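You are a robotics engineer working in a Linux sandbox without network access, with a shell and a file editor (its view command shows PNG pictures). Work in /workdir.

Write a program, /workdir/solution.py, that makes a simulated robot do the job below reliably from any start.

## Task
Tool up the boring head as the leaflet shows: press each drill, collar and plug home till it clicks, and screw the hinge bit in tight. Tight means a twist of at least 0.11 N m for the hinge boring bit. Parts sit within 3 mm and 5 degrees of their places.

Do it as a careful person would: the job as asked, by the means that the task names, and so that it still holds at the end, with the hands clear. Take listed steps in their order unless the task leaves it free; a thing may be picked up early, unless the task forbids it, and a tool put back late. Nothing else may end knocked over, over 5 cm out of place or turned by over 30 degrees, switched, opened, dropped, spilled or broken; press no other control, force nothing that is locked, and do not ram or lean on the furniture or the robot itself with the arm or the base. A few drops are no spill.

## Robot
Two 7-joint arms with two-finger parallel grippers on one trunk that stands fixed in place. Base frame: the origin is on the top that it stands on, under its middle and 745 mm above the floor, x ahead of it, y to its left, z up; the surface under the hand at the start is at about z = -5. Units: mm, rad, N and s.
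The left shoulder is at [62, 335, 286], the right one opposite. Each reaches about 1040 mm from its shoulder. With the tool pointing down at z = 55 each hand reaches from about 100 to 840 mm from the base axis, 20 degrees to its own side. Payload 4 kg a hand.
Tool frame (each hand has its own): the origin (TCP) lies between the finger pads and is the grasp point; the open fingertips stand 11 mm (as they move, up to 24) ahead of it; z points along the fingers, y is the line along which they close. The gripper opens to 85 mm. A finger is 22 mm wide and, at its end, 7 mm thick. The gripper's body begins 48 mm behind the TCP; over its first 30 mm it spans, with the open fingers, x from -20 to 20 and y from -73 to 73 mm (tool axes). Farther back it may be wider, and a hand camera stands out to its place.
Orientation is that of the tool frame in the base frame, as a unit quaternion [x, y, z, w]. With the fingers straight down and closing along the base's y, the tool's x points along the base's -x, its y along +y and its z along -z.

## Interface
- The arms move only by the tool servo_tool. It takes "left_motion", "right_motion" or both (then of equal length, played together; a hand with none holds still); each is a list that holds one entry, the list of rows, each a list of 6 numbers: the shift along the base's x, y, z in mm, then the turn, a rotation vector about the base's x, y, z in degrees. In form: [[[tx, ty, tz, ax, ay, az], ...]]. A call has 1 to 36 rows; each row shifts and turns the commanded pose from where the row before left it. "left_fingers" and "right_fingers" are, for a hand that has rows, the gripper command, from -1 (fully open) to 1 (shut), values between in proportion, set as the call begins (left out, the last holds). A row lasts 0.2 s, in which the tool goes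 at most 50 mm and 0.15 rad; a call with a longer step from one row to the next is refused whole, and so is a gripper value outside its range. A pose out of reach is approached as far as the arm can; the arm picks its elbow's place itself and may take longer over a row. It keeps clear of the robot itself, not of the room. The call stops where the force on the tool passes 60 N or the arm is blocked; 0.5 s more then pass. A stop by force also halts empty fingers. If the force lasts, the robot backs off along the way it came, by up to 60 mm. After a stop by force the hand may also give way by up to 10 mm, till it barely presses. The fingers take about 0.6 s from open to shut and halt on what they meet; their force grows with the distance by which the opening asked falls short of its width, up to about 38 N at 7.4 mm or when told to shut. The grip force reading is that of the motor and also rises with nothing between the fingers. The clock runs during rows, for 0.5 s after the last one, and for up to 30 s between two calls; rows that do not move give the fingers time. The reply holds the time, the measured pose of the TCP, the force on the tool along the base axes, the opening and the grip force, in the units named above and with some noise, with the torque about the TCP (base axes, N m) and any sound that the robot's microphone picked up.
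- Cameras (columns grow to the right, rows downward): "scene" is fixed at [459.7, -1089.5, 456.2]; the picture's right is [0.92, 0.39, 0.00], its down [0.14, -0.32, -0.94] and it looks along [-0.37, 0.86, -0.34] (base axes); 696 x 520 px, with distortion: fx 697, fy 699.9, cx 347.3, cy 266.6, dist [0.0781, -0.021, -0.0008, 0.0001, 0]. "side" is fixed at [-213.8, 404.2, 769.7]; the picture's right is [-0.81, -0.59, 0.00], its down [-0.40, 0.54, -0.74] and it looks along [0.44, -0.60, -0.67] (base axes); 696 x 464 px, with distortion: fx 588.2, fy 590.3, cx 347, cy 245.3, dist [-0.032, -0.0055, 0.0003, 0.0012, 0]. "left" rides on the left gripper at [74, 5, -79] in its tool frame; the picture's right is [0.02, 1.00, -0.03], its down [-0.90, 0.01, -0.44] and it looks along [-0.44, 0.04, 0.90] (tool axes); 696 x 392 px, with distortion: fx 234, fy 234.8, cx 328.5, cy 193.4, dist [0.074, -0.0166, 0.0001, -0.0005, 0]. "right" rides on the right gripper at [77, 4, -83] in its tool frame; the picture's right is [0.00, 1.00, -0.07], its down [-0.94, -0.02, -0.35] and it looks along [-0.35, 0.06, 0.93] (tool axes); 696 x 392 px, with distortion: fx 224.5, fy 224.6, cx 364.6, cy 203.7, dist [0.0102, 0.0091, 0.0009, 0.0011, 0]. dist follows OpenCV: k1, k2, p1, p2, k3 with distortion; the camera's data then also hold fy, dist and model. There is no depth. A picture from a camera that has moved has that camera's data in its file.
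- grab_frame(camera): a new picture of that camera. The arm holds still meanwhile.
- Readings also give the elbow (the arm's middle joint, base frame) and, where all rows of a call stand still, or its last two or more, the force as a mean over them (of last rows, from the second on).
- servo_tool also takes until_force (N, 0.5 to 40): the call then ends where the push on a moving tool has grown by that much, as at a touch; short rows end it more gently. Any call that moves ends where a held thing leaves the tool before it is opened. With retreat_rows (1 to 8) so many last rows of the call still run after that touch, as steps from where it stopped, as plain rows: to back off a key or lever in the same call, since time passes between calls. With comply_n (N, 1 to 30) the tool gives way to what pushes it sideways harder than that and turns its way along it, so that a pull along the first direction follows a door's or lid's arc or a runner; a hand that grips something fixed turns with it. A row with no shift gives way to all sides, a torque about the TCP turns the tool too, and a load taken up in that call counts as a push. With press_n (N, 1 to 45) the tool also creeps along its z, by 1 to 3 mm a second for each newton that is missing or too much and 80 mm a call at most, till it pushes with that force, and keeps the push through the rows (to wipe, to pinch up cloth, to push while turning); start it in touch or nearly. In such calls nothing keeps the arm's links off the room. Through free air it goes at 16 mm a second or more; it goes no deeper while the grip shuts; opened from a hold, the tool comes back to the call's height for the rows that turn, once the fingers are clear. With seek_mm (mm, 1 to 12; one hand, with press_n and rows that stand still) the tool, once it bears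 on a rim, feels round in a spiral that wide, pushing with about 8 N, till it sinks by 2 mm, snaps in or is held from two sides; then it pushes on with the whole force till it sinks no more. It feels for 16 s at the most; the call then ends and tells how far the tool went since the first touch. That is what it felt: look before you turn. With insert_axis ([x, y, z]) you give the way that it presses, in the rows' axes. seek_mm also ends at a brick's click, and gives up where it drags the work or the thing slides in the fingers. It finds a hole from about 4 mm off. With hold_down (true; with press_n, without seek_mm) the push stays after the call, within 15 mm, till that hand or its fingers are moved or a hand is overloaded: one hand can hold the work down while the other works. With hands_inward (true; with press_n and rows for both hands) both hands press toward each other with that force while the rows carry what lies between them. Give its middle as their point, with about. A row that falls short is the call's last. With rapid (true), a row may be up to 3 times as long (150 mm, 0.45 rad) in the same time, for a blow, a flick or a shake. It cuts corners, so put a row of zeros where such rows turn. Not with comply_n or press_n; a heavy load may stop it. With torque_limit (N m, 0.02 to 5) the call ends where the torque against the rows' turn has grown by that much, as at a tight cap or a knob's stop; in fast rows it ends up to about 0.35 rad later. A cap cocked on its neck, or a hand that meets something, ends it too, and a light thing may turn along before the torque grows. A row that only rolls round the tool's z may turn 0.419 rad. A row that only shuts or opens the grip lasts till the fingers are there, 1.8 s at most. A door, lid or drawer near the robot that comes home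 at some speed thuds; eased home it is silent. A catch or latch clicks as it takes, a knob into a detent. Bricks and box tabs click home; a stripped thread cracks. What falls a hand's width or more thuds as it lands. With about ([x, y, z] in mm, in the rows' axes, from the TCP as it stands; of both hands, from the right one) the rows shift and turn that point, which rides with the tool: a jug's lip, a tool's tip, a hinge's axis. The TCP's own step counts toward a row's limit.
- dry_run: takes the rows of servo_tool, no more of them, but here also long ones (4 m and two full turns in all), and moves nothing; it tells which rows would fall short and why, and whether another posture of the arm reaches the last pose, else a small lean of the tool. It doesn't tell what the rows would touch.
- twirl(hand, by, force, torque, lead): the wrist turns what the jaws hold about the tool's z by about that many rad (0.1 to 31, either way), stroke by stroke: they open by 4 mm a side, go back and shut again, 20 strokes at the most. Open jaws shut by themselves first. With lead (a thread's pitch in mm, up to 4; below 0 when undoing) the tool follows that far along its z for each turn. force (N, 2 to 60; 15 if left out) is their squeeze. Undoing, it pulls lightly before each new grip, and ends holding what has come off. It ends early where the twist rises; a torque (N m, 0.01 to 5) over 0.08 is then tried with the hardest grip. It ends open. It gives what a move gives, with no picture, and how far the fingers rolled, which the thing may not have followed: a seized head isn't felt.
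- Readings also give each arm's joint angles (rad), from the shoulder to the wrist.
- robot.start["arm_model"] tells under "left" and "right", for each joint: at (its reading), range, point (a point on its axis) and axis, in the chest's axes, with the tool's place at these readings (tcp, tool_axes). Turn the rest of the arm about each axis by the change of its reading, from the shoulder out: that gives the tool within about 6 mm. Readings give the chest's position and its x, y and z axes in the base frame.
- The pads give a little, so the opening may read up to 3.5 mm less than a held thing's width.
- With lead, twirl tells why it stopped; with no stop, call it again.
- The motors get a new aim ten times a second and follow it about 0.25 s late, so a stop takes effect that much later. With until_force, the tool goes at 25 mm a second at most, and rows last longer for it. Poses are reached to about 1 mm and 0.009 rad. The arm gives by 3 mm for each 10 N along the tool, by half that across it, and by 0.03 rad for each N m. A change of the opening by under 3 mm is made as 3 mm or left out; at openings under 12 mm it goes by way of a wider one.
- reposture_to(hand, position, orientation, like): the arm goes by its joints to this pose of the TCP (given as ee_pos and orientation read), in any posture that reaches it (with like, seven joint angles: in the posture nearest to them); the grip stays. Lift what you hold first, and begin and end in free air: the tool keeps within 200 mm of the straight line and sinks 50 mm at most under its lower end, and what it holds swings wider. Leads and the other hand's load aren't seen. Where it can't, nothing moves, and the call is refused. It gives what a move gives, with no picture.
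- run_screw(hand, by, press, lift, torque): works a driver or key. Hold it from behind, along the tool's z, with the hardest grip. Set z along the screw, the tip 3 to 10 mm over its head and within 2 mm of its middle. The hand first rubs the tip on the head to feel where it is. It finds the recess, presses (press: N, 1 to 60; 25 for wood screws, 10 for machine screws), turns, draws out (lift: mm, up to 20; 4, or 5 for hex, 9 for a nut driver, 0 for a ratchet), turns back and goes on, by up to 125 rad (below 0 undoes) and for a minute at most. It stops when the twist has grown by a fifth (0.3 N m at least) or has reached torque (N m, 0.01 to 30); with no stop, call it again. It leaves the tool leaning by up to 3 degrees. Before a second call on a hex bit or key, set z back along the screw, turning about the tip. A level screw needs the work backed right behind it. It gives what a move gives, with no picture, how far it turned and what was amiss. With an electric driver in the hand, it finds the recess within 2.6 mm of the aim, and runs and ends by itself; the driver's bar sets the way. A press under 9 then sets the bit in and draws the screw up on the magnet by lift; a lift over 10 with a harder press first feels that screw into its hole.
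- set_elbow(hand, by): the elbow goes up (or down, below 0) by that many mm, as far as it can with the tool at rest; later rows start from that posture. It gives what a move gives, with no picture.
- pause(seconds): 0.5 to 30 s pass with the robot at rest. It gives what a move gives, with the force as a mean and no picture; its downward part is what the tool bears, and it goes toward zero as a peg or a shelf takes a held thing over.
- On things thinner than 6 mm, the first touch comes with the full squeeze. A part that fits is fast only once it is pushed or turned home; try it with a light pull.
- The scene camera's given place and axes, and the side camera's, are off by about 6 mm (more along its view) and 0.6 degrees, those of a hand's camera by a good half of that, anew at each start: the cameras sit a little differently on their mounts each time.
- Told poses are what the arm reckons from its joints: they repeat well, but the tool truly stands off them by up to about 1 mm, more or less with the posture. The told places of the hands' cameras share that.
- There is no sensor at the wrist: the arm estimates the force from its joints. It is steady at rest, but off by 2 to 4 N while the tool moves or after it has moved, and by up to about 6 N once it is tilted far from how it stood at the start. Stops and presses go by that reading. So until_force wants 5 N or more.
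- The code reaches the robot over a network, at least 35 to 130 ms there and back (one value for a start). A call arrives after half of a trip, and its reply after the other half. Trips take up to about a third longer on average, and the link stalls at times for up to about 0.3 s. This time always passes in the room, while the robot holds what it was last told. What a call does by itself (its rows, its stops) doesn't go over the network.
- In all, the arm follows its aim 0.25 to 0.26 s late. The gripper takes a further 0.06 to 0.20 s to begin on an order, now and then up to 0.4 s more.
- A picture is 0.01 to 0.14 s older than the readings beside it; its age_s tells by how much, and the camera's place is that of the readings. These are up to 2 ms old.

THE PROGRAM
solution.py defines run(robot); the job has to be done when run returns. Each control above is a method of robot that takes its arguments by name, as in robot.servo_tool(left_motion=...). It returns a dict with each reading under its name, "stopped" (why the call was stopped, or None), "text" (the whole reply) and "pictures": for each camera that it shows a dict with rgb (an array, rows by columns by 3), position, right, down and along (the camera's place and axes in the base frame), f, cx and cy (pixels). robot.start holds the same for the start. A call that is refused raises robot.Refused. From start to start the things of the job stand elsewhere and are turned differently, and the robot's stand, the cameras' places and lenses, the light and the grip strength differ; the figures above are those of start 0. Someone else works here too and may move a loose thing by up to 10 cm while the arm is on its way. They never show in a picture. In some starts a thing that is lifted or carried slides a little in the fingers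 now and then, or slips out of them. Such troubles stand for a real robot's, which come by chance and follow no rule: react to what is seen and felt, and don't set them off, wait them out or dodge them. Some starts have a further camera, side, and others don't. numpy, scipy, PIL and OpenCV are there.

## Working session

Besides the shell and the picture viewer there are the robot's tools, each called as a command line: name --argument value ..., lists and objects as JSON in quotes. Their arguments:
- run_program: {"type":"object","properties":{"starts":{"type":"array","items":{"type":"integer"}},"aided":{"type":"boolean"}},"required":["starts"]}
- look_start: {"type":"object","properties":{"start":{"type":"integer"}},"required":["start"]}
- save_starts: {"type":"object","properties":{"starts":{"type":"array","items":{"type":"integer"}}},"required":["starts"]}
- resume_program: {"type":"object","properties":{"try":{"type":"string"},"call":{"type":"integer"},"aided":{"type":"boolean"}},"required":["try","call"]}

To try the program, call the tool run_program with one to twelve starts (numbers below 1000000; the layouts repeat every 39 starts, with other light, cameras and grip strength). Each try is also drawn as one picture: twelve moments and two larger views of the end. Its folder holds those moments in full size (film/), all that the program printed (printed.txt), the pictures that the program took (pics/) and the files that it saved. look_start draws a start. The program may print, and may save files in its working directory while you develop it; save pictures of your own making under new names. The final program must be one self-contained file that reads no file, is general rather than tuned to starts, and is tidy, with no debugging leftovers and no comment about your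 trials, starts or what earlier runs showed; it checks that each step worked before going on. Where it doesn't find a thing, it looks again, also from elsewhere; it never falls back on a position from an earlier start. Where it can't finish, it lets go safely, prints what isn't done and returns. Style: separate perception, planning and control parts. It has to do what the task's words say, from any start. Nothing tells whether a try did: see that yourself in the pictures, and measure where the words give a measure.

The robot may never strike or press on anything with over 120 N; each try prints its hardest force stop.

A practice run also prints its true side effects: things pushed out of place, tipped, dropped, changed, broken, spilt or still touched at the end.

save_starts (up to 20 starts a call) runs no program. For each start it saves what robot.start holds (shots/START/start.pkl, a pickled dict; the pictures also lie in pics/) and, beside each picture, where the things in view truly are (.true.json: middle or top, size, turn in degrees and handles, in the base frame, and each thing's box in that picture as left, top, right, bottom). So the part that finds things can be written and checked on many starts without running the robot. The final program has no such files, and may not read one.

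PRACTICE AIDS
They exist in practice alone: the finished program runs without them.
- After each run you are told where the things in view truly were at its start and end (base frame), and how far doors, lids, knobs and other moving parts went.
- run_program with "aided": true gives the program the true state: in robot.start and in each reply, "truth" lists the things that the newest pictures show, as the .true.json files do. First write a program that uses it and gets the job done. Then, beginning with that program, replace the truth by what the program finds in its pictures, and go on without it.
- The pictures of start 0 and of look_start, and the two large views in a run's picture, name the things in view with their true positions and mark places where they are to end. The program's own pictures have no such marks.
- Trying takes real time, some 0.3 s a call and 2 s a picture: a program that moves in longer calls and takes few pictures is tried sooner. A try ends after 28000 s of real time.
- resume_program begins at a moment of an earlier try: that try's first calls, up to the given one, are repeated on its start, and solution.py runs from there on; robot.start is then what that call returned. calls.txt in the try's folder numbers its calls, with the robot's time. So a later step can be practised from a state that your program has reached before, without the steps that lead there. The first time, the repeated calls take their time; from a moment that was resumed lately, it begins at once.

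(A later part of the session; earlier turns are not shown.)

```bash
cd /workdir && ls -la . src dev dev/keep && wc -l src/*.py solution.py && cmp solution.py dev/keep/final_035.py && echo same
```

```text
.:
total 160
drwxr-xr-x  10 agent agent   4096 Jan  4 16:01 .
drwxr-xr-x  22 root  root    4096 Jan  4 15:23 ..
drwxr-xr-x   2 agent agent   4096 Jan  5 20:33 __pycache__
drwxr-xr-x   3 agent agent   4096 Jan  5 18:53 dev
drwxr-xr-x   2 agent agent   4096 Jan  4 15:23 pics
drwxr-xr-x 149 agent agent   4096 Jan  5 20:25 runs
drwxr-xr-x  53 agent agent   4096 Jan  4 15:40 shots
-rw-r--r--   1 agent agent 119517 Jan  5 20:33 solution.py
drwxr-xr-x   2 agent agent   4096 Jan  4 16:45 src
drwxr-xr-x   3 agent agent   4096 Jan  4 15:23 start0
drwxr-xr-x   2 agent agent   4096 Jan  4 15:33 view

dev:
total 208
drwxr-xr-x  3 agent agent  4096 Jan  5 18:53 .
drwxr-xr-x 10 agent agent  4096 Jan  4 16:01 ..
-rw-r--r--  1 agent agent   873 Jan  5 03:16 again.py
-rw-r--r--  1 agent agent  1281 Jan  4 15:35 base0.py
-rw-r--r--  1 agent agent   188 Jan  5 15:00 build.sh
-rw-r--r--  1 agent agent  2211 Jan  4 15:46 cam.py
-rw-r--r--  1 agent agent  3752 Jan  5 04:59 cases.py
-rw-r--r--  1 agent agent  1102 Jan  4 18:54 col.py
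-rw-r--r--  1 agent agent   414 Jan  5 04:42 d.sh
-rw-r--r--  1 agent agent  2458 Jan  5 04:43 drops.py
-rw-r--r--  1 agent agent   388 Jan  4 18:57 ed.py
-rw-r--r--  1 agent agent  2125 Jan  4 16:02 fake0.py
-rw-r--r--  1 agent agent  1039 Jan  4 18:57 inh.py
drwxr-xr-x  5 agent agent  4096 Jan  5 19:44 keep
-rw-r--r--  1 agent agent   333 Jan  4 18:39 l.sh
-rw-r--r--  1 agent agent   847 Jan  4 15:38 leaf0.py
-rw-r--r--  1 agent agent  4190 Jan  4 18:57 lib.py
-rw-r--r--  1 agent agent   615 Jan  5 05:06 mkposes.py
-rw-r--r--  1 agent agent  1711 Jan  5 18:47 paths.py
-rw-r--r--  1 agent agent  1167 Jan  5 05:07 plancases.py
-rw-r--r--  1 agent agent 18214 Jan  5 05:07 poses022.pkl
-rw-r--r--  1 agent agent   668 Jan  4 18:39 rel.py
-rw-r--r--  1 agent agent   387 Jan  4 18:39 s.sh
-rw-r--r--  1 agent agent   815 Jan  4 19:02 slid.py
-rw-r--r--  1 agent agent   932 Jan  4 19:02 slid2.py
-rw-r--r--  1 agent agent   610 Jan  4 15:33 summ.py
-rw-r--r--  1 agent agent   622 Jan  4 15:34 summ2.py
-rw-r--r--  1 agent agent  1162 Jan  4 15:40 summ3.py
-rw-r--r--  1 agent agent  1960 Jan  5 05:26 surv.py
-rw-r--r--  1 agent agent   308 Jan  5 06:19 t.py
-rw-r--r--  1 agent agent  1424 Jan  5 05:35 t2.py
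-rw-r--r--  1 agent agent  3338 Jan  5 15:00 tail.py
-rw-r--r--  1 agent agent   634 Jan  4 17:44 trace.py
-rw-r--r--  1 agent agent   258 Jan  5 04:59 two.sh
-rw-r--r--  1 agent agent   339 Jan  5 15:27 wedge.py
-rw-r--r--  1 agent agent   974 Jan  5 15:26 wedge025.pkl
-rw-r--r--  1 agent agent  1931 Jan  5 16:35 wedge2.py
-rw-r--r--  1 agent agent  4694 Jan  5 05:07 world.py
-rw-r--r--  1 agent agent  1391 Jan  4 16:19 x_collect.py
-rw-r--r--  1 agent agent  2824 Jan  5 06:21 x_drop.py
-rw-r--r--  1 agent agent  1078 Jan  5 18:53 x_pop.py
-rw-r--r--  1 agent agent  2022 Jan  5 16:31 x_probe.py
-rw-r--r--  1 agent agent   609 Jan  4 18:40 x_rel.py
-rw-r--r--  1 agent agent   423 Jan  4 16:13 x_room.py
-rw-r--r--  1 agent agent   826 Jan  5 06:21 x_seat.py
-rw-r--r--  1 agent agent   908 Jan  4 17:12 x_sub.py

dev/keep:
total 372
drwxr-xr-x 5 agent agent   4096 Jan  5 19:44 .
drwxr-xr-x 3 agent agent   4096 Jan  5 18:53 ..
-rw-r--r-- 1 agent agent 114133 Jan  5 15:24 final_026.py
-rw-r--r-- 1 agent agent 119462 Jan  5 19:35 final_034.py
-rw-r--r-- 1 agent agent 119517 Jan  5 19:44 final_035.py
drwxr-xr-x 2 agent agent   4096 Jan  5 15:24 src_026
drwxr-xr-x 2 agent agent   4096 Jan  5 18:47 src_032
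drwxr-xr-x 2 agent agent   4096 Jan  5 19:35 src_034

src:
total 144
drwxr-xr-x  2 agent agent  4096 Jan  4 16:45 .
drwxr-xr-x 10 agent agent  4096 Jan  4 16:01 ..
-rw-r--r--  1 agent agent  5129 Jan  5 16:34 a_common.py
-rw-r--r--  1 agent agent 15699 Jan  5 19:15 b_percept.py
-rw-r--r--  1 agent agent 23368 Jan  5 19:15 c_parts.py
-rw-r--r--  1 agent agent  4923 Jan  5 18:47 d_kin.py
-rw-r--r--  1 agent agent  9873 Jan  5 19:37 e_plan.py
-rw-r--r--  1 agent agent 20046 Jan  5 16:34 f_moves.py
-rw-r--r--  1 agent agent  8813 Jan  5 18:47 g_control.py
-rw-r--r--  1 agent agent 17902 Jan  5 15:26 h_job.py
-rw-r--r--  1 agent agent 14902 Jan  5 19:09 i_fit.py
   155 src/a_common.py
   330 src/b_percept.py
   439 src/c_parts.py
   101 src/d_kin.py
   183 src/e_plan.py
   369 src/f_moves.py
   204 src/g_control.py
   343 src/h_job.py
   316 src/i_fit.py
  2425 solution.py
  4865 total
same
```

```bash
cd /workdir && cat src/h_job.py
```

```text
# ======================================================================================
# The job
# ======================================================================================

# The leaflet's steps: each part with its socket, counted from the end away from the hinge spindle.
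STEPS = (("thick black drill", 0), ("thin black drill", 2), ("thin orange drill", 3), ("thin black drill", 4),
         ("thin orange drill", 5), ("thin black drill", 6), ("thick orange drill", 7),
         ("plug", 1), ("plug", 8), ("collar", 0), ("collar", 7), ("hinge bit", 9))


class Bench:
    """What is known of the workplace, and the arms' ways of moving and looking about in it."""

    def __init__(self, rig):
        self.rig = rig
        self.head = self.leaflet = None
        self.shapes = {}
        self.trays, self.holes, self.loose, self.fitted, self.views = [], [], [], [], []
        self.unsure, self.empty_grips = [], []

    def furniture(self):
        """The large solids that have been found."""
        solids = robot_solids() + [tray.solid for tray in self.trays]
        if self.head:
            solids += self.head.solids() + room_solids(self.head)
        return solids + (self.leaflet.solids() if self.leaflet else [])

    def unexplored(self):
        """The room that things not yet found might fill."""
        if not self.head:
            return [Solid.box(BASE, [-900, -1500, -100], [1500, 1200, 295])]
        solids = [solid for part in self.unsure for solid in part.solids()]
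        solids += [] if self.leaflet else [Solid.box(self.head.frame, [-450, 110, -100], [450, 600, 215])]
        return solids + ([] if self.holes else [Solid.box(self.head.frame, [-450, -90, -100], [450, 90, 10])])

    @contextmanager
    def keeping_clear_of(self, part):
        """Bars the room of a part that may or may not be there."""
        self.unsure.append(part)
        try:
            yield
        finally:
            self.unsure.remove(part)

    def loose_named(self, name):
        return [part for part in self.loose if part.name == name]

    def part_solids(self, without=None):
        return [solid for part in self.loose + self.fitted if part is not without for solid in part.solids()]

    def space(self, arm, without=None, ahead=False):
        """An arm's space as it is now or, planning ahead, with the other arm parked."""
        other = self.rig.other(arm)
        solids = self.furniture() + arm_solids(other.model, self.parked(other) if ahead else other.joints)
        groups = arm.hold.spheres() if arm.hold else hand_spheres(round(arm.opening))
        return Space(arm.model, solids, self.unexplored() + self.part_solids(without), groups, arm.refused)

    def move_joints(self, arm, q, pose=None):
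        """Brings an arm to a posture, by another way if the robot refuses one."""
        for tries_left in (4, 3, 2, 1, 0):
            try:
                return arm.travel(self.space(arm).path(arm.joints, q), pose)
            except Refusal:
                if not tries_left:
                    raise

    def go(self, arm, pose, q=None):
        self.park(self.rig.other(arm))
        if q is None:
            q, _ = self.space(arm).posture_for([pose], arm.joints)
        if q is None:
            raise Setback(f"the {arm.hand} arm cannot reach {pose.p.round()}")
        self.move_joints(arm, q, pose)

    def parked(self, arm):
        """The posture of an arm that is folded upright, with its hand away from the other arm."""
        bearing = -1.4
        if arm.hand == "left":
            for bearing in self.head.yaw + np.arange(np.pi / 2 + 0.2, np.pi, 0.05):
                if self.head.frame.local(arm.model.shoulder + 270 * heading(bearing))[0] < -620:
                    break
        q = arm.model.signs * [bearing, -0.1, 0, 1.75, 0, 1.5, 0]
        q[6] = np.clip(arm.joints[6], -2.0, 2.0)
        return q

    def park(self, arm):
        if norm(arm.joints - self.parked(arm)) > 0.3:
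            self.move_joints(arm, self.parked(arm))

    def look_from(self, arm, pose, q=None):
        self.go(arm, pose, q)
        arm.rest()
        self.views.append(arm.look())
        return self.views[-1]

    def rise(self):
        for arm in self.rig.arms.values():
            for height, inward in ((335, 10), (370, 50)):
                p = arm.aim.p + inward * unit((arm.model.shoulder - arm.aim.p) * [1, 1, 0])
                arm.glide(Pose(np.append(p[:2], max(p[2], height)), arm.aim.R))

    def locate_head(self):
        arm = self.rig.arms["left"]
        for x, y, yaw in ((290, -170, 0.2), (230, -210, -0.05), (230, -130, 0.55), (330, -230, 0.0), (330, -130, 0.5),
                          (190, -180, 0.2), (270, -270, -0.25), (400, -180, 0.25), (290, -40, 0.8)):
            with tolerated():
                head = find_head(self.look_from(arm, Pose(np.array([x, y, 335.0]), pointing_down(yaw))), -5.0)
                if head and head.faces_robot:
                    self.head = head
                    return
        raise Setback("the boring head was not found")

    def locate_leaflet(self):
        """If it is not found, the room where it might stand stays barred."""
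        frame = self.head.frame
        for places, distance in (((-90, 70), 380), ((-180, 0, 180), 420)):
            for along in places:
                self.look_at(frame.world([along, 230, 20]), distance, frame.R @ [0, -0.6, 0.8])
            self.leaflet = find_leaflet(self.views[-3:], self.head)
            if self.leaflet:
                return

    def locate_tray(self, side):
        for looks in ([], [(325 * side, v, 240) for v in (-70, 70)], [(u * side, 0, 280) for u in (250, 400)]):
            self.look_over(looks)
            tray = find_tray(self.views, self.head, side)
            if tray:
                return tray
        raise Setback("a tray was not found")

    def calibrate_cameras(self):
        for _ in range(3):
            for side, arm in zip((-1, 1), self.rig.arms.values()):
                self.varied_looks(arm, 7)
                self.look_over([(150 * side, 90, 300), (150 * side, -90, 300), (325 * side, 0, 220), (400 * side, 0, 330)])
            head, error = calibrate(self.views, self.head)
            dbg('head', head.vector(), error)
            if error < 0.6:
                self.head = head
                return balance_colours(self.views, head)
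        raise Setback("the sockets of the head could not be measured")

    def varied_looks(self, arm, count):
        """Looks at the head from as different sides as the arm can manage."""
        self.park(self.rig.other(arm))
        space = self.space(arm)
        rng = np.random.default_rng(len(self.views))
        poses = [sighting_pose(self.head.frame.world([rng.uniform(-110, 110), 0, 0]),
                               pointing_down(rng.uniform(-np.pi, np.pi), rng.uniform(-0.6, 0.3), rng.uniform(-0.45, 0.45)),
                               rng.uniform(165, 230)) for _ in range(250)]
        poses = [p for p, room in zip(poses, space.hand_room(poses)) if room > 25]
        options = [(p, q) for p in poses for q, _ in [space.posture_for([p], arm.joints)]
                   if q is not None and space.effort(q[None], q)[0] < 0.2 and space.arm_room(q[None])[0] > 20]
        if not options:
            return
        traits = np.array([[*p.R[:, 0], *2 * p.R[:, 2], *p.p / 150] for p, _ in options])
        chosen = [int(np.argmin([norm(q - arm.joints) for _, q in options]))]
        while len(chosen) < count:
            chosen.append(int(norm(traits[:, None] - traits[chosen]).min(axis=1).argmax()))
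        chosen = set(chosen)
        while chosen:
            nearest = min(chosen, key=lambda i: norm(options[i][1] - arm.joints))
            chosen.remove(nearest)
            with tolerated():
                self.look_from(arm, *options[nearest])

    def look_at(self, target, distance, side=UP, arms=None):
        """Takes a picture of a place, from about this distance and as nearly from `side` as can be.
        None if no arm can."""
        sides = [unit(side)] + [unit(heading(a) * np.tan(lean) + UP) for lean in (0.25, 0.55, 0.85)
                                for a in np.arange(8) * np.pi / 4 + lean]
        sides = [s for s in sides if all(solid.entry(target + distance * s, -s) > distance - 25 for solid in self.furniture())]
        options = []
        for arm in arms or self.rig.arms.values():
            space = self.space(arm, ahead=True)
            poses, costs = [], []
            for s in sides or [UP]:
                for yaw in np.arange(10) * np.pi / 5:
                    axes = swing(pointing_down(yaw) @ SIGHT, -s) @ pointing_down(yaw)
                    for factor in (1.0, 1.25):
                        poses.append(sighting_pose(target, axes, distance * factor))
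                        stale = any(norm(view.pose.p - poses[-1].world(CAMERA)) < 0.25 * distance for view in self.views[-3:])
                        costs.append(4 * angle_between(s, side) + 6 * (factor - 1) + angle_between(axes[:, 2], -UP) + 4 * stale)
            options += [(cost, arm, space, pose) for cost, pose, room in zip(costs, poses, space.hand_room(poses)) if room > 18]
        plans = []
        for cost, arm, space, pose in sorted(options, key=lambda o: o[0]):
            if len(plans) > 3 and cost + 0.5 > min(p[0] for p in plans):
                break
            q, effort = space.posture_for([pose], arm.joints)
            if q is not None:
                plans.append((cost + effort, arm, pose, q))
        for _, arm, pose, q in sorted(plans, key=lambda p: p[0])[:4]:
            with tolerated():
                return self.look_from(arm, pose, q)
        return None

    def look_over(self, spots):
        """Pictures of places given in the head's frame, each with its distance."""
        for u, v, distance in spots:
            self.look_at(self.head.frame.world([u, v, -80]), distance)

    def survey(self):
        """Finds the head, the leaflet, the trays and the parts, and calibrates the hand cameras."""
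        self.rise()
        self.locate_head()
        self.locate_leaflet()
        self.calibrate_cameras()
        self.shapes = {name: Shape(sections, self.head.scale) for name, sections in SECTIONS.items()}
        self.trays = [self.locate_tray(side) for side in (-1, 1)]
        doubtful = self.recognise(self.views, self.head.frame.p, 640, 0.33)
        self.holes = [place for tray in self.trays for place in tray.places if self.has_hole(place)]
        for part in doubtful[:4]:
            if self.is_new(part):
                self.examine(part, 0.27)
        dbg('holes', len(self.holes), 'missing', self.missing())
        for name in self.missing():
            if name in self.missing():
                self.search(name, None)

    def has_hole(self, place):
        if any(norm(part.p - place) < 3 and part.shape.foot < 0 for part in self.loose):
            return True
        views = sorted(self.views, key=lambda view: norm(view.pose.p - place))[:5]
        found = [find_hole(view, place, 5.4 * self.head.scale, 2.5) for view in views if view.sees(place[None])[0]]
        return sum(hole is not None for hole in found) > 1 and not self.taken(place)

    def missing(self):
        names = [name for name, _ in STEPS]
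        for part in self.loose + self.fitted:
            if part.name in names:
                names.remove(part.name)
        return names

    def taken(self, place):
        return bool(self.part_solids()) and Obstacles(self.part_solids()).distances(place[None] + 8 * UP).min() < 5

    def part_at(self, views, place, fit, least):
        """The missing part that the views show at a place, or None."""
        names, solids = self.missing(), self.furniture() + self.part_solids()
        if fit is find_in_hole and names:
            names = [name for name, shape in self.shapes.items() if shape.foot < 0]
        patches = patches_at(views, place + 15 * UP, 62, solids, 6) if names else []
        fits = [fit(patches, name, self.shapes[name], place, solids) for name in sorted(set(names)) if patches]
        fits = [part for part in fits if part.score > least and colours_agree(patches, part)
                and sum(norm(part.centre - spot) < 8 for spot in self.empty_grips) < 2]
        part = max(fits, key=lambda part: part.score, default=None)
        if part: dbg('candidate', part.name, round(part.score, 2), part.centre, part.axis)
        return part if part and part.name in self.missing() else None

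    def is_new(self, part):
        return bool(part) and part.name in self.missing() and not self.taken(part.centre - 8 * UP)

    def note(self, part):
        if self.is_new(part):
            dbg('found', part.name, round(part.score, 2), part.centre, part.axis)
            self.loose.append(part)

    def recognise(self, views, middle, reach, sure):
        """Notes the parts that the views show within some reach of a place, in holes or lying about.
        Those lying about with a score under `sure` are given back instead, the likeliest first."""
        for place in np.vstack([tray.places for tray in self.trays] + [self.head.sockets]):
            if norm((place - middle)[:2]) < reach and not self.taken(place):
                self.note(self.part_at(views, place, find_in_hole, 0.27))
        u, v, _ = self.head.frame.local(middle)
        area = grid(np.arange(-635, 635, 2.5), np.arange(-325, 455, 2.5))
        area = area[np.abs(area[:, 0, 1] - np.clip(v, -300, 400)) < reach][:, np.abs(area[0, :, 0] - np.clip(u, -600, 600)) < reach]
        doubtful = []
        for spot in odd_spots(views, self.head.frame.world(area), self.furniture(), self.part_solids())[:16]:
            part = self.part_at(views, spot, find_resting, 0.16)
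            if part and part.score < sure:
                doubtful.append(part)
            else:
                self.note(part)
        doubtful.sort(key=lambda part: -part.score)
        return [part for i, part in enumerate(doubtful) if all(norm(part.centre - p.centre) > 15 for p in doubtful[:i])]

    def examine(self, part, least):
        """Looks closely, from three sides, at what may be a part, and notes it if it is one."""
        across, since = unit(np.cross(part.axis + 0.01 * self.head.frame.R[:, 0], UP)), len(self.views)
        with self.keeping_clear_of(part):
            for side in (across, np.cross(across, UP), -across):
                self.look_at(part.centre, 170, UP + 0.5 * side)
        if len(self.views) > since + 1:
            place = surface_below(part.centre[None], self.furniture())[0][0]
            place[2] = min(place[2], part.centre[2])
            self.note(self.part_at(self.views[since:], place, find_resting, least))

    def search_rounds(self, last_seen):
        """Series of looks, each with the middle and the reach of the area that it covers, and
        the score that a find must have: close by first, then all over the bench."""
        frame = self.head.frame
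        wide = [([(frame.world([u, v, -80]), distance) for u in us for v in vs], frame.p, 640, least) for us, vs, distance, least in
                (((-420, -140, 140, 420), (-120, 110), 300, 0.27), ((520, 280, 0, -280, -520), (-200, 0, 200), 230, 0.24))]
        if last_seen is None:
            return wide
        middle = np.append(last_seen[:2], self.head.bench_z)
        near = [([(middle + aside * heading(a), distance, UP + 0.45 * heading(a)) for a in self.head.yaw + np.radians(angles)],
                 middle, 200 + aside, least) for angles, aside, distance, least in
                (((60, 180, 300), 0, 270, 0.3), ((0, 120, 240), 60, 230, 0.26), ((45, 135, 225, 315), 60, 180, 0.2))]
        return [near[0], near[1], wide[0], near[2], wide[1]]

    def search(self, name, last_seen):
        """Looks for a part that is not where it was, until one more of this name is known."""
        since, known = len(self.views), len(self.loose_named(name))
        for looks, middle, reach, least in self.search_rounds(last_seen):
            for look in looks:
                self.look_at(*look)
            views = self.views[since:]
            self.loose = [part for part in self.loose if norm((part.p - middle)[:2]) > reach
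                          or not is_gone(views, part, self.furniture() + self.part_solids(part))]
            for part in self.recognise(views, middle, reach, np.inf)[:3]:
                if self.is_new(part) and (len(self.loose_named(name)) <= known or part.score > 0.33):
                    self.examine(part, least)
            dbg('missing', self.missing())
            if len(self.loose_named(name)) > known:
                return

    def confirm(self, part, views):
        """Whether a part is seen in its seat, in these views or else in further ones."""
        solids = self.furniture() + self.part_solids()
        for way in (0.6, -0.6, 0.1):
            if is_in_place(views, part, solids):
                return True
            with self.keeping_clear_of(part):
                view = self.look_at(part.centre, 190, UP + way * self.head.frame.R[:, 1])
            views = views + [view] if view else views
        return is_in_place(views, part, solids)

    def planner(self, part, shunned=()):
        spaces = {hand: (self.space(arm, without=part, ahead=True), arm.joints) for hand, arm in self.rig.arms.items()}
        return Planner(spaces, self.head.frame.R[:, 0], shunned)

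    def stations(self, part):
        return way_stations(part, self.head, self.trays, self.holes, self.furniture(), self.part_solids(part))

    def route(self, part, seat, shunned=()):
        holes, flats, beds = self.stations(part)
        return self.planner(part, shunned).route(part, seat, flats if part.name in STEADY else holes, beds)

    def find_again(self, views, part):
        return find_again(views, part, self.furniture() + self.part_solids(part))
```

```bash
cd /workdir && cat src/i_fit.py
```

```text
class Fitter:
    """Carries out one of the leaflet's steps, a move at a time, and checks each. It remembers where
    the part was last seen, at which places a close look missed it, and which tool poses it has aimed
    for in this attempt, has failed with, or has shoved from."""
    ATTEMPTS, DEAD_ENDS = 24, 6
    THREAD_START, THREAD_LEAD, LEAST_WINDING = 5.7, 1.15 / (2 * np.pi), 12.0

    def __init__(self, bench, name, socket):
        self.bench, self.rig, self.name = bench, bench.rig, name
        self.seat = seat_for(name, bench.shapes[name], bench.head, socket)
        self.last_seen, self.doubted = None, []
        self.aimed, self.shunned, self.shoved = [], [], []
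        self.wound, self.dead_ends = 0.0, 0

    def fit(self):
        """Brings a part to the seat, taking up the work again after setbacks. A part that is left
        standing in the seat is by turns sent home there and taken out again."""
        self.rig.clicks = self.rig.pops = 0
        in_seat = False
        for _ in range(self.ATTEMPTS):
            part, self.aimed = self.choose(), []
            in_seat = not in_seat and self.is_in_seat(part)
            try:
                if self.advance(part, in_seat):
                    self.bench.fitted.append(self.seat.part)
                    return
            except Setback as setback:
                print(setback)
                self.shunned += self.aimed[-1:]
            for arm in self.rig.arms.values():
                self.empty_hand(arm)
            if self.dead_ends == self.DEAD_ENDS:
                break
        raise Setback(f"the {self.name} could not be fitted")

    def advance(self, part, in_seat):
        """Does the next thing that a part needs. Tells whether it is then home."""
        try:
            moves = self.bench.route(part, self.seat, self.shunned)
        except Setback as setback:
            print(setback)
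            self.dead_ends += 1
            self.shunned = []
            self.shove(part)
            return False
        return self.finish(part, moves[-1]) if in_seat else self.carry(part, moves[0])

    def is_in_seat(self, part):
        return part.upright and norm((part.p - self.seat.part.p)[:2]) < 4

    def standing(self):
        """The part as it would stand in the seat after what has been done to it so far."""
        if self.seat.kind == "thread":
            height = max(self.THREAD_START - self.THREAD_LEAD * self.wound, 0)
        else:
            height = 0.0 if self.rig.clicked else 2.0
        return replace(self.seat.part, p=self.seat.part.at(height))

    def choose(self):
        """The loose part to go on with; one that has got lost is looked for first."""
        bench, name, standing = self.bench, self.name, self.standing()
        if name in bench.missing():
            if self.last_seen is not None and norm((self.last_seen - standing.p)[:2]) < 30 and bench.confirm(standing, []):
                bench.loose.append(standing)
            elif self.last_seen is not None or not bench.loose_named(name):
                with bench.keeping_clear_of(standing):
                    bench.search(name, self.last_seen)
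        self.last_seen = None
        if not bench.loose_named(name):
            raise Setback(f"the {name} was not found")
        part = min(bench.loose_named(name), key=lambda part: norm(part.p - standing.p) - 1000 * part.upright)
        if self.is_in_seat(part):
            part.p, part.axis = standing.p, UP
        return part

    def forget(self, part):
        self.bench.loose.remove(part)
        self.last_seen = part.centre

    def shove(self, part):
        """Pushes a part that no hand can grip toward the open, with the shut fingertips."""
        self.forget(part)
        hand, reach, shift = self.bench.planner(part, self.shoved).shove(part)
        dbg('SHOVE', hand, shift, reach.pose.R[:, 2])
        self.shoved.append(reach.pose)
        arm = self.rig.arms[hand]
        arm.set_opening(0)
        with self.bench.keeping_clear_of(part):
            self.bench.go(arm, reach.hover, reach.posture)
        if not arm.glide(reach.pose, speed=25, until_force=7) or norm(arm.pose.p - reach.pose.p) < 3:
            arm.glide(arm.aim.shifted(shift), speed=20, until_force=10)
        arm.glide(arm.aim.shifted(reach.hover.p - reach.pose.p))

    def carry(self, part, move):
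        """Makes the next move on a part's route. Tells whether the part is then home."""
        dbg('MOVE', part.name, move.hand, move.station.kind, move.hold.kind, move.hold.part.axis, round(move.cost, 1))
        arm, station = self.rig.arms[move.hand], move.station
        self.grasp(arm, part, move.hold, move.take)
        self.lift(arm, move.take)
        if station.kind == "thread":
            self.start_thread(arm, move.put)
            return self.screw(arm, move.put)
        self.put(arm, station, move.put)
        if station.kind == "seat" and self.rig.clicked and self.bench.confirm(station.part, [arm.look()]):
            return True
        self.bench.loose.append(replace(station.part))
        return False

    def finish(self, part, move):
        """Grips a part anew where it stands in the seat, and sends it home. Tells whether it then is."""
        dbg('FINISH', part.name)
        arm, reach = self.rig.arms[move.hand], move.put
        self.grasp(arm, part, move.hold, replace(reach, pose=reach.pose.shifted(part.p - self.seat.part.p)))
        if self.seat.kind == "thread":
            arm.lower_to(-3, reach.pose, 8, 6)
            return self.screw(arm, reach)
        arm.press_home(reach.pose)
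        arm.let_go(reach.opening)
        arm.glide(reach.hover)
        return self.rig.clicked or any(self.push_home(part) for part in self.maybe_unlatched())

    def maybe_unlatched(self):
        """This step's part and, if one was heard to pop out, those pressed in earlier, the nearest first."""
        earlier = self.bench.fitted if self.rig.pops else []
        return sorted([self.seat.part] + earlier, key=lambda part: norm(part.p - self.seat.part.p))

    def approach(self, arm, reach):
        self.aimed.append(reach.pose)
        self.bench.go(arm, reach.hover, reach.posture)

    def sight(self, arm, part, reach):
        """Closes in on a part, and gives the pose for gripping it where the hand's camera finds it.
        A part that was missed from close by, and then found at the same place again, is taken on trust."""
        trusted = any(norm(part.centre - place) < 4 for place in self.doubted)
        views = []
        for pose in (reach.hover, reach.pose.shifted(25 * reach.way)):
            arm.glide(pose)
            views.append(arm.look())
            found = self.bench.find_again(views, part)
            if found and norm(found.centre - part.centre) < 4 and angle_between(found.axis, part.axis) < 0.2:
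                continue
            if not trusted:
                self.doubted.append(part.centre)
                self.forget(part)
                self.bench.loose += [found] if found else []
                arm.glide(reach.hover)
                raise Setback(f"the {part.name} is not where it was")
            found = part
        return reach.pose.turned(swing(part.axis, found.axis), part.centre).shifted(found.centre - part.centre)

    def grasp(self, arm, part, hold, reach):
        arm.set_opening(min(arm.opening, reach.opening))
        self.approach(arm, reach)
        arm.set_opening(reach.opening)
        pose = reach.pose if self.is_in_seat(part) else self.sight(arm, part, reach)
        self.forget(part)
        arm.glide(pose.shifted(22 * reach.way))
        touched = arm.glide(pose, speed=25, until_force=8)
        blocked = touched and norm(arm.pose.p - pose.p) > 2.5
        if touched:
            arm.glide(arm.aim.shifted((0.7 + fingertip_reach(hold.width) - fingertip_reach(reach.opening)) * reach.way))
        if blocked or not arm.grip(hold):
            if arm.opening < 2:
                self.bench.empty_grips.append(part.centre)
            self.back_off(arm, reach, "could not be gripped")

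    def lift(self, arm, reach):
        if arm.glide(arm.aim.shifted(22 * reach.way), speed=25, until_force=40) and arm.holding:
            self.back_off(arm, reach, "is stuck")
        arm.glide(reach.hover)
        self.check_hold(arm)

    def back_off(self, arm, reach, trouble):
        arm.let_go(reach.opening)
        arm.glide(reach.hover)
        raise Setback(f"the {self.name} {trouble}")

    def check_hold(self, arm):
        if not arm.holding:
            raise Setback(f"the {self.name} slipped in the fingers")

    def bring(self, arm, station, reach):
        """Carries the held part to just above a station. Gives how deep it is to go in."""
        self.approach(arm, reach)
        self.check_hold(arm)
        self.last_seen = station.part.centre
        depth = station.depth - (reach.pose.world(arm.hold.part.p) - station.part.p)[2]
        arm.glide(reach.pose.shifted((depth + 8) * UP), speed=25, until_force=8)
        return depth

    def put(self, arm, station, reach):
        """Leaves the held part at a station, pressed in if that is a seat, and draws the hand back."""
        seated, depth = reach.pose, self.bring(arm, station, reach)
        if station.kind == "flat":
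            arm.lower_to(-8, seated, 6, 5)
            placed = arm.height_over(seated) < 8
        else:
            placed = arm.feed(seated, depth) and (station.kind == "hole" or arm.press_home(seated))
        if not placed:
            self.withdraw(arm, reach)
        if station.kind == "hole":
            arm.lower_to(0.5, seated, 15, 6)
        dbg('PUT', self.rig.clicked, arm.pose.p - seated.p)
        arm.let_go(reach.opening)
        arm.glide(arm.aim.shifted(reach.hover.p - seated.p))

    def withdraw(self, arm, reach):
        """Lifts a part that did not go in. If a collar is gone, the fingers may have the drill instead."""
        if self.name == "collar" and not arm.holding:
            arm.let_go(reach.opening)
        arm.glide(reach.hover, speed=40)
        raise Setback(f"the {self.name} did not go into its place")

    def start_thread(self, arm, reach):
        """Sets the held hinge bit onto the start of the thread."""
        self.bring(arm, self.seat, reach)
        arm.lower_to(0, reach.pose, 8, 6)
        self.wound = 0.0
        dbg('touch', arm.height_over(reach.pose))
        if not arm.holding or abs(arm.height_over(reach.pose) - self.THREAD_START) > 2.3 + len(self.shunned) / 2:
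            self.withdraw(arm, reach)

    def screw(self, arm, reach):
        """Winds the hinge bit in, stroke by stroke. Tells whether it came to bear well over the twist
        asked for; if it does so early, it has only jammed."""
        hold, start, before = arm.hold, arm.aim, self.wound
        stalls = 0
        for _ in range(int(45 / reach.sweep) + 4):
            if not arm.holding:
                break
            angle, twist = arm.stroke(self.seat.part.p, reach.sweep, reach.opening)
            self.wound += angle
            stalls = stalls + 1 if twist > arm.TIGHT else 0
            dbg('stroke', round(angle, 2), round(twist, 2), round(self.wound, 1))
            if stalls >= (1 if self.wound > self.LEAST_WINDING else 3):
                break
            arm.glide(start.shifted(-min(self.THREAD_LEAD * (self.wound - before), self.THREAD_START) * UP))
            arm.grip(hold)
        arm.let_go(reach.opening)
        arm.glide(reach.hover)
        return stalls > 0 and self.wound > self.LEAST_WINDING

    def push_home(self, part):
        """Presses on a part in its seat with the fingertips. Tells whether it clicked."""
        planner = self.bench.planner(part)
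        options = [(push.cost + reach.cost, arm, push, reach) for push in pushes_for(part) for arm in self.rig.arms.values()
                   for reach in [planner.reach(arm.hand, push, part, 0.0, 1.0)] if reach]
        if not options:
            return False
        _, arm, push, reach = min(options, key=lambda option: option[0])
        with self.bench.keeping_clear_of(part):
            self.approach(arm, reach)
        arm.set_opening(reach.opening)
        if not arm.lower_to(8, reach.pose, 25, 6):
            arm.set_opening(push.width)
            arm.press_home(reach.pose)
            dbg('PUSH', part.name, True, self.rig.clicked, arm.height_over(reach.pose))
            arm.glide(arm.aim.shifted(UP))
            arm.set_opening(reach.opening)
        arm.glide(reach.hover)
        return self.rig.clicked

    def empty_hand(self, arm):
        """Sets down what a hand still holds after a setback, so that it can be gripped anew."""
        tried = []
        for _ in range(4):
            with tolerated():
                if arm.loaded:
                    self.set_down(arm, tried)
        with tolerated():
            if arm.loaded:
                self.go_over_free_spot(arm)
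        if arm.hold:
            self.last_seen = arm.pose.p
        if arm.loaded:
            arm.unload(self.bench.head.bench_z)
        arm.hold = None

    def set_down(self, arm, tried):
        """Puts the held part, as it now sits in the fingers, at a station that has not been tried."""
        held = find_in_hand(arm.look(), arm.hold.part) or arm.hold.part
        arm.hold = replace(arm.hold, part=held, width=round(arm.opening + 1))
        holes, flats, beds = self.bench.stations(held.carried_by(arm.pose))
        planner = self.bench.planner(None)
        for station in ([] if tried else holes) + flats + beds:
            reach = all(norm(station.part.p - place) > 5 for place in tried) and planner.put(arm.hand, arm.hold, station, 1.0)
            if reach:
                tried.append(station.part.p)
                self.put(arm, station, reach)
                self.bench.loose.append(station.part)
                return

    def go_over_free_spot(self, arm):
        _, flats, _ = self.bench.stations(arm.hold.part.carried_by(arm.pose))
        space = self.bench.space(arm, ahead=True)
        for station, yaw in product(flats[::-1], np.arange(8) * np.pi / 4):
            line = [Pose(station.part.at(station.part.shape.foot + height), pointing_down(yaw)) for height in (130, 75, 20)]
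            posture, _ = space.posture_for(line, arm.joints)
            if posture is not None and space.hand_room(line[:1])[0] > 10:
                self.bench.go(arm, line[0], posture)
                return


def run(robot):
    bench = Bench(Rig(robot))
    steps = list(STEPS)
    try:
        bench.survey()
        while steps:
            Fitter(bench, *steps[0]).fit()
            steps.pop(0)
    except Setback as setback:
        print(f"Stopped: {setback}. Not done: " + ", ".join(f"{name} at socket {socket + 1}" for name, socket in steps))
    for arm in bench.rig.arms.values() if bench.head else ():
        with tolerated():
            bench.park(arm)
```

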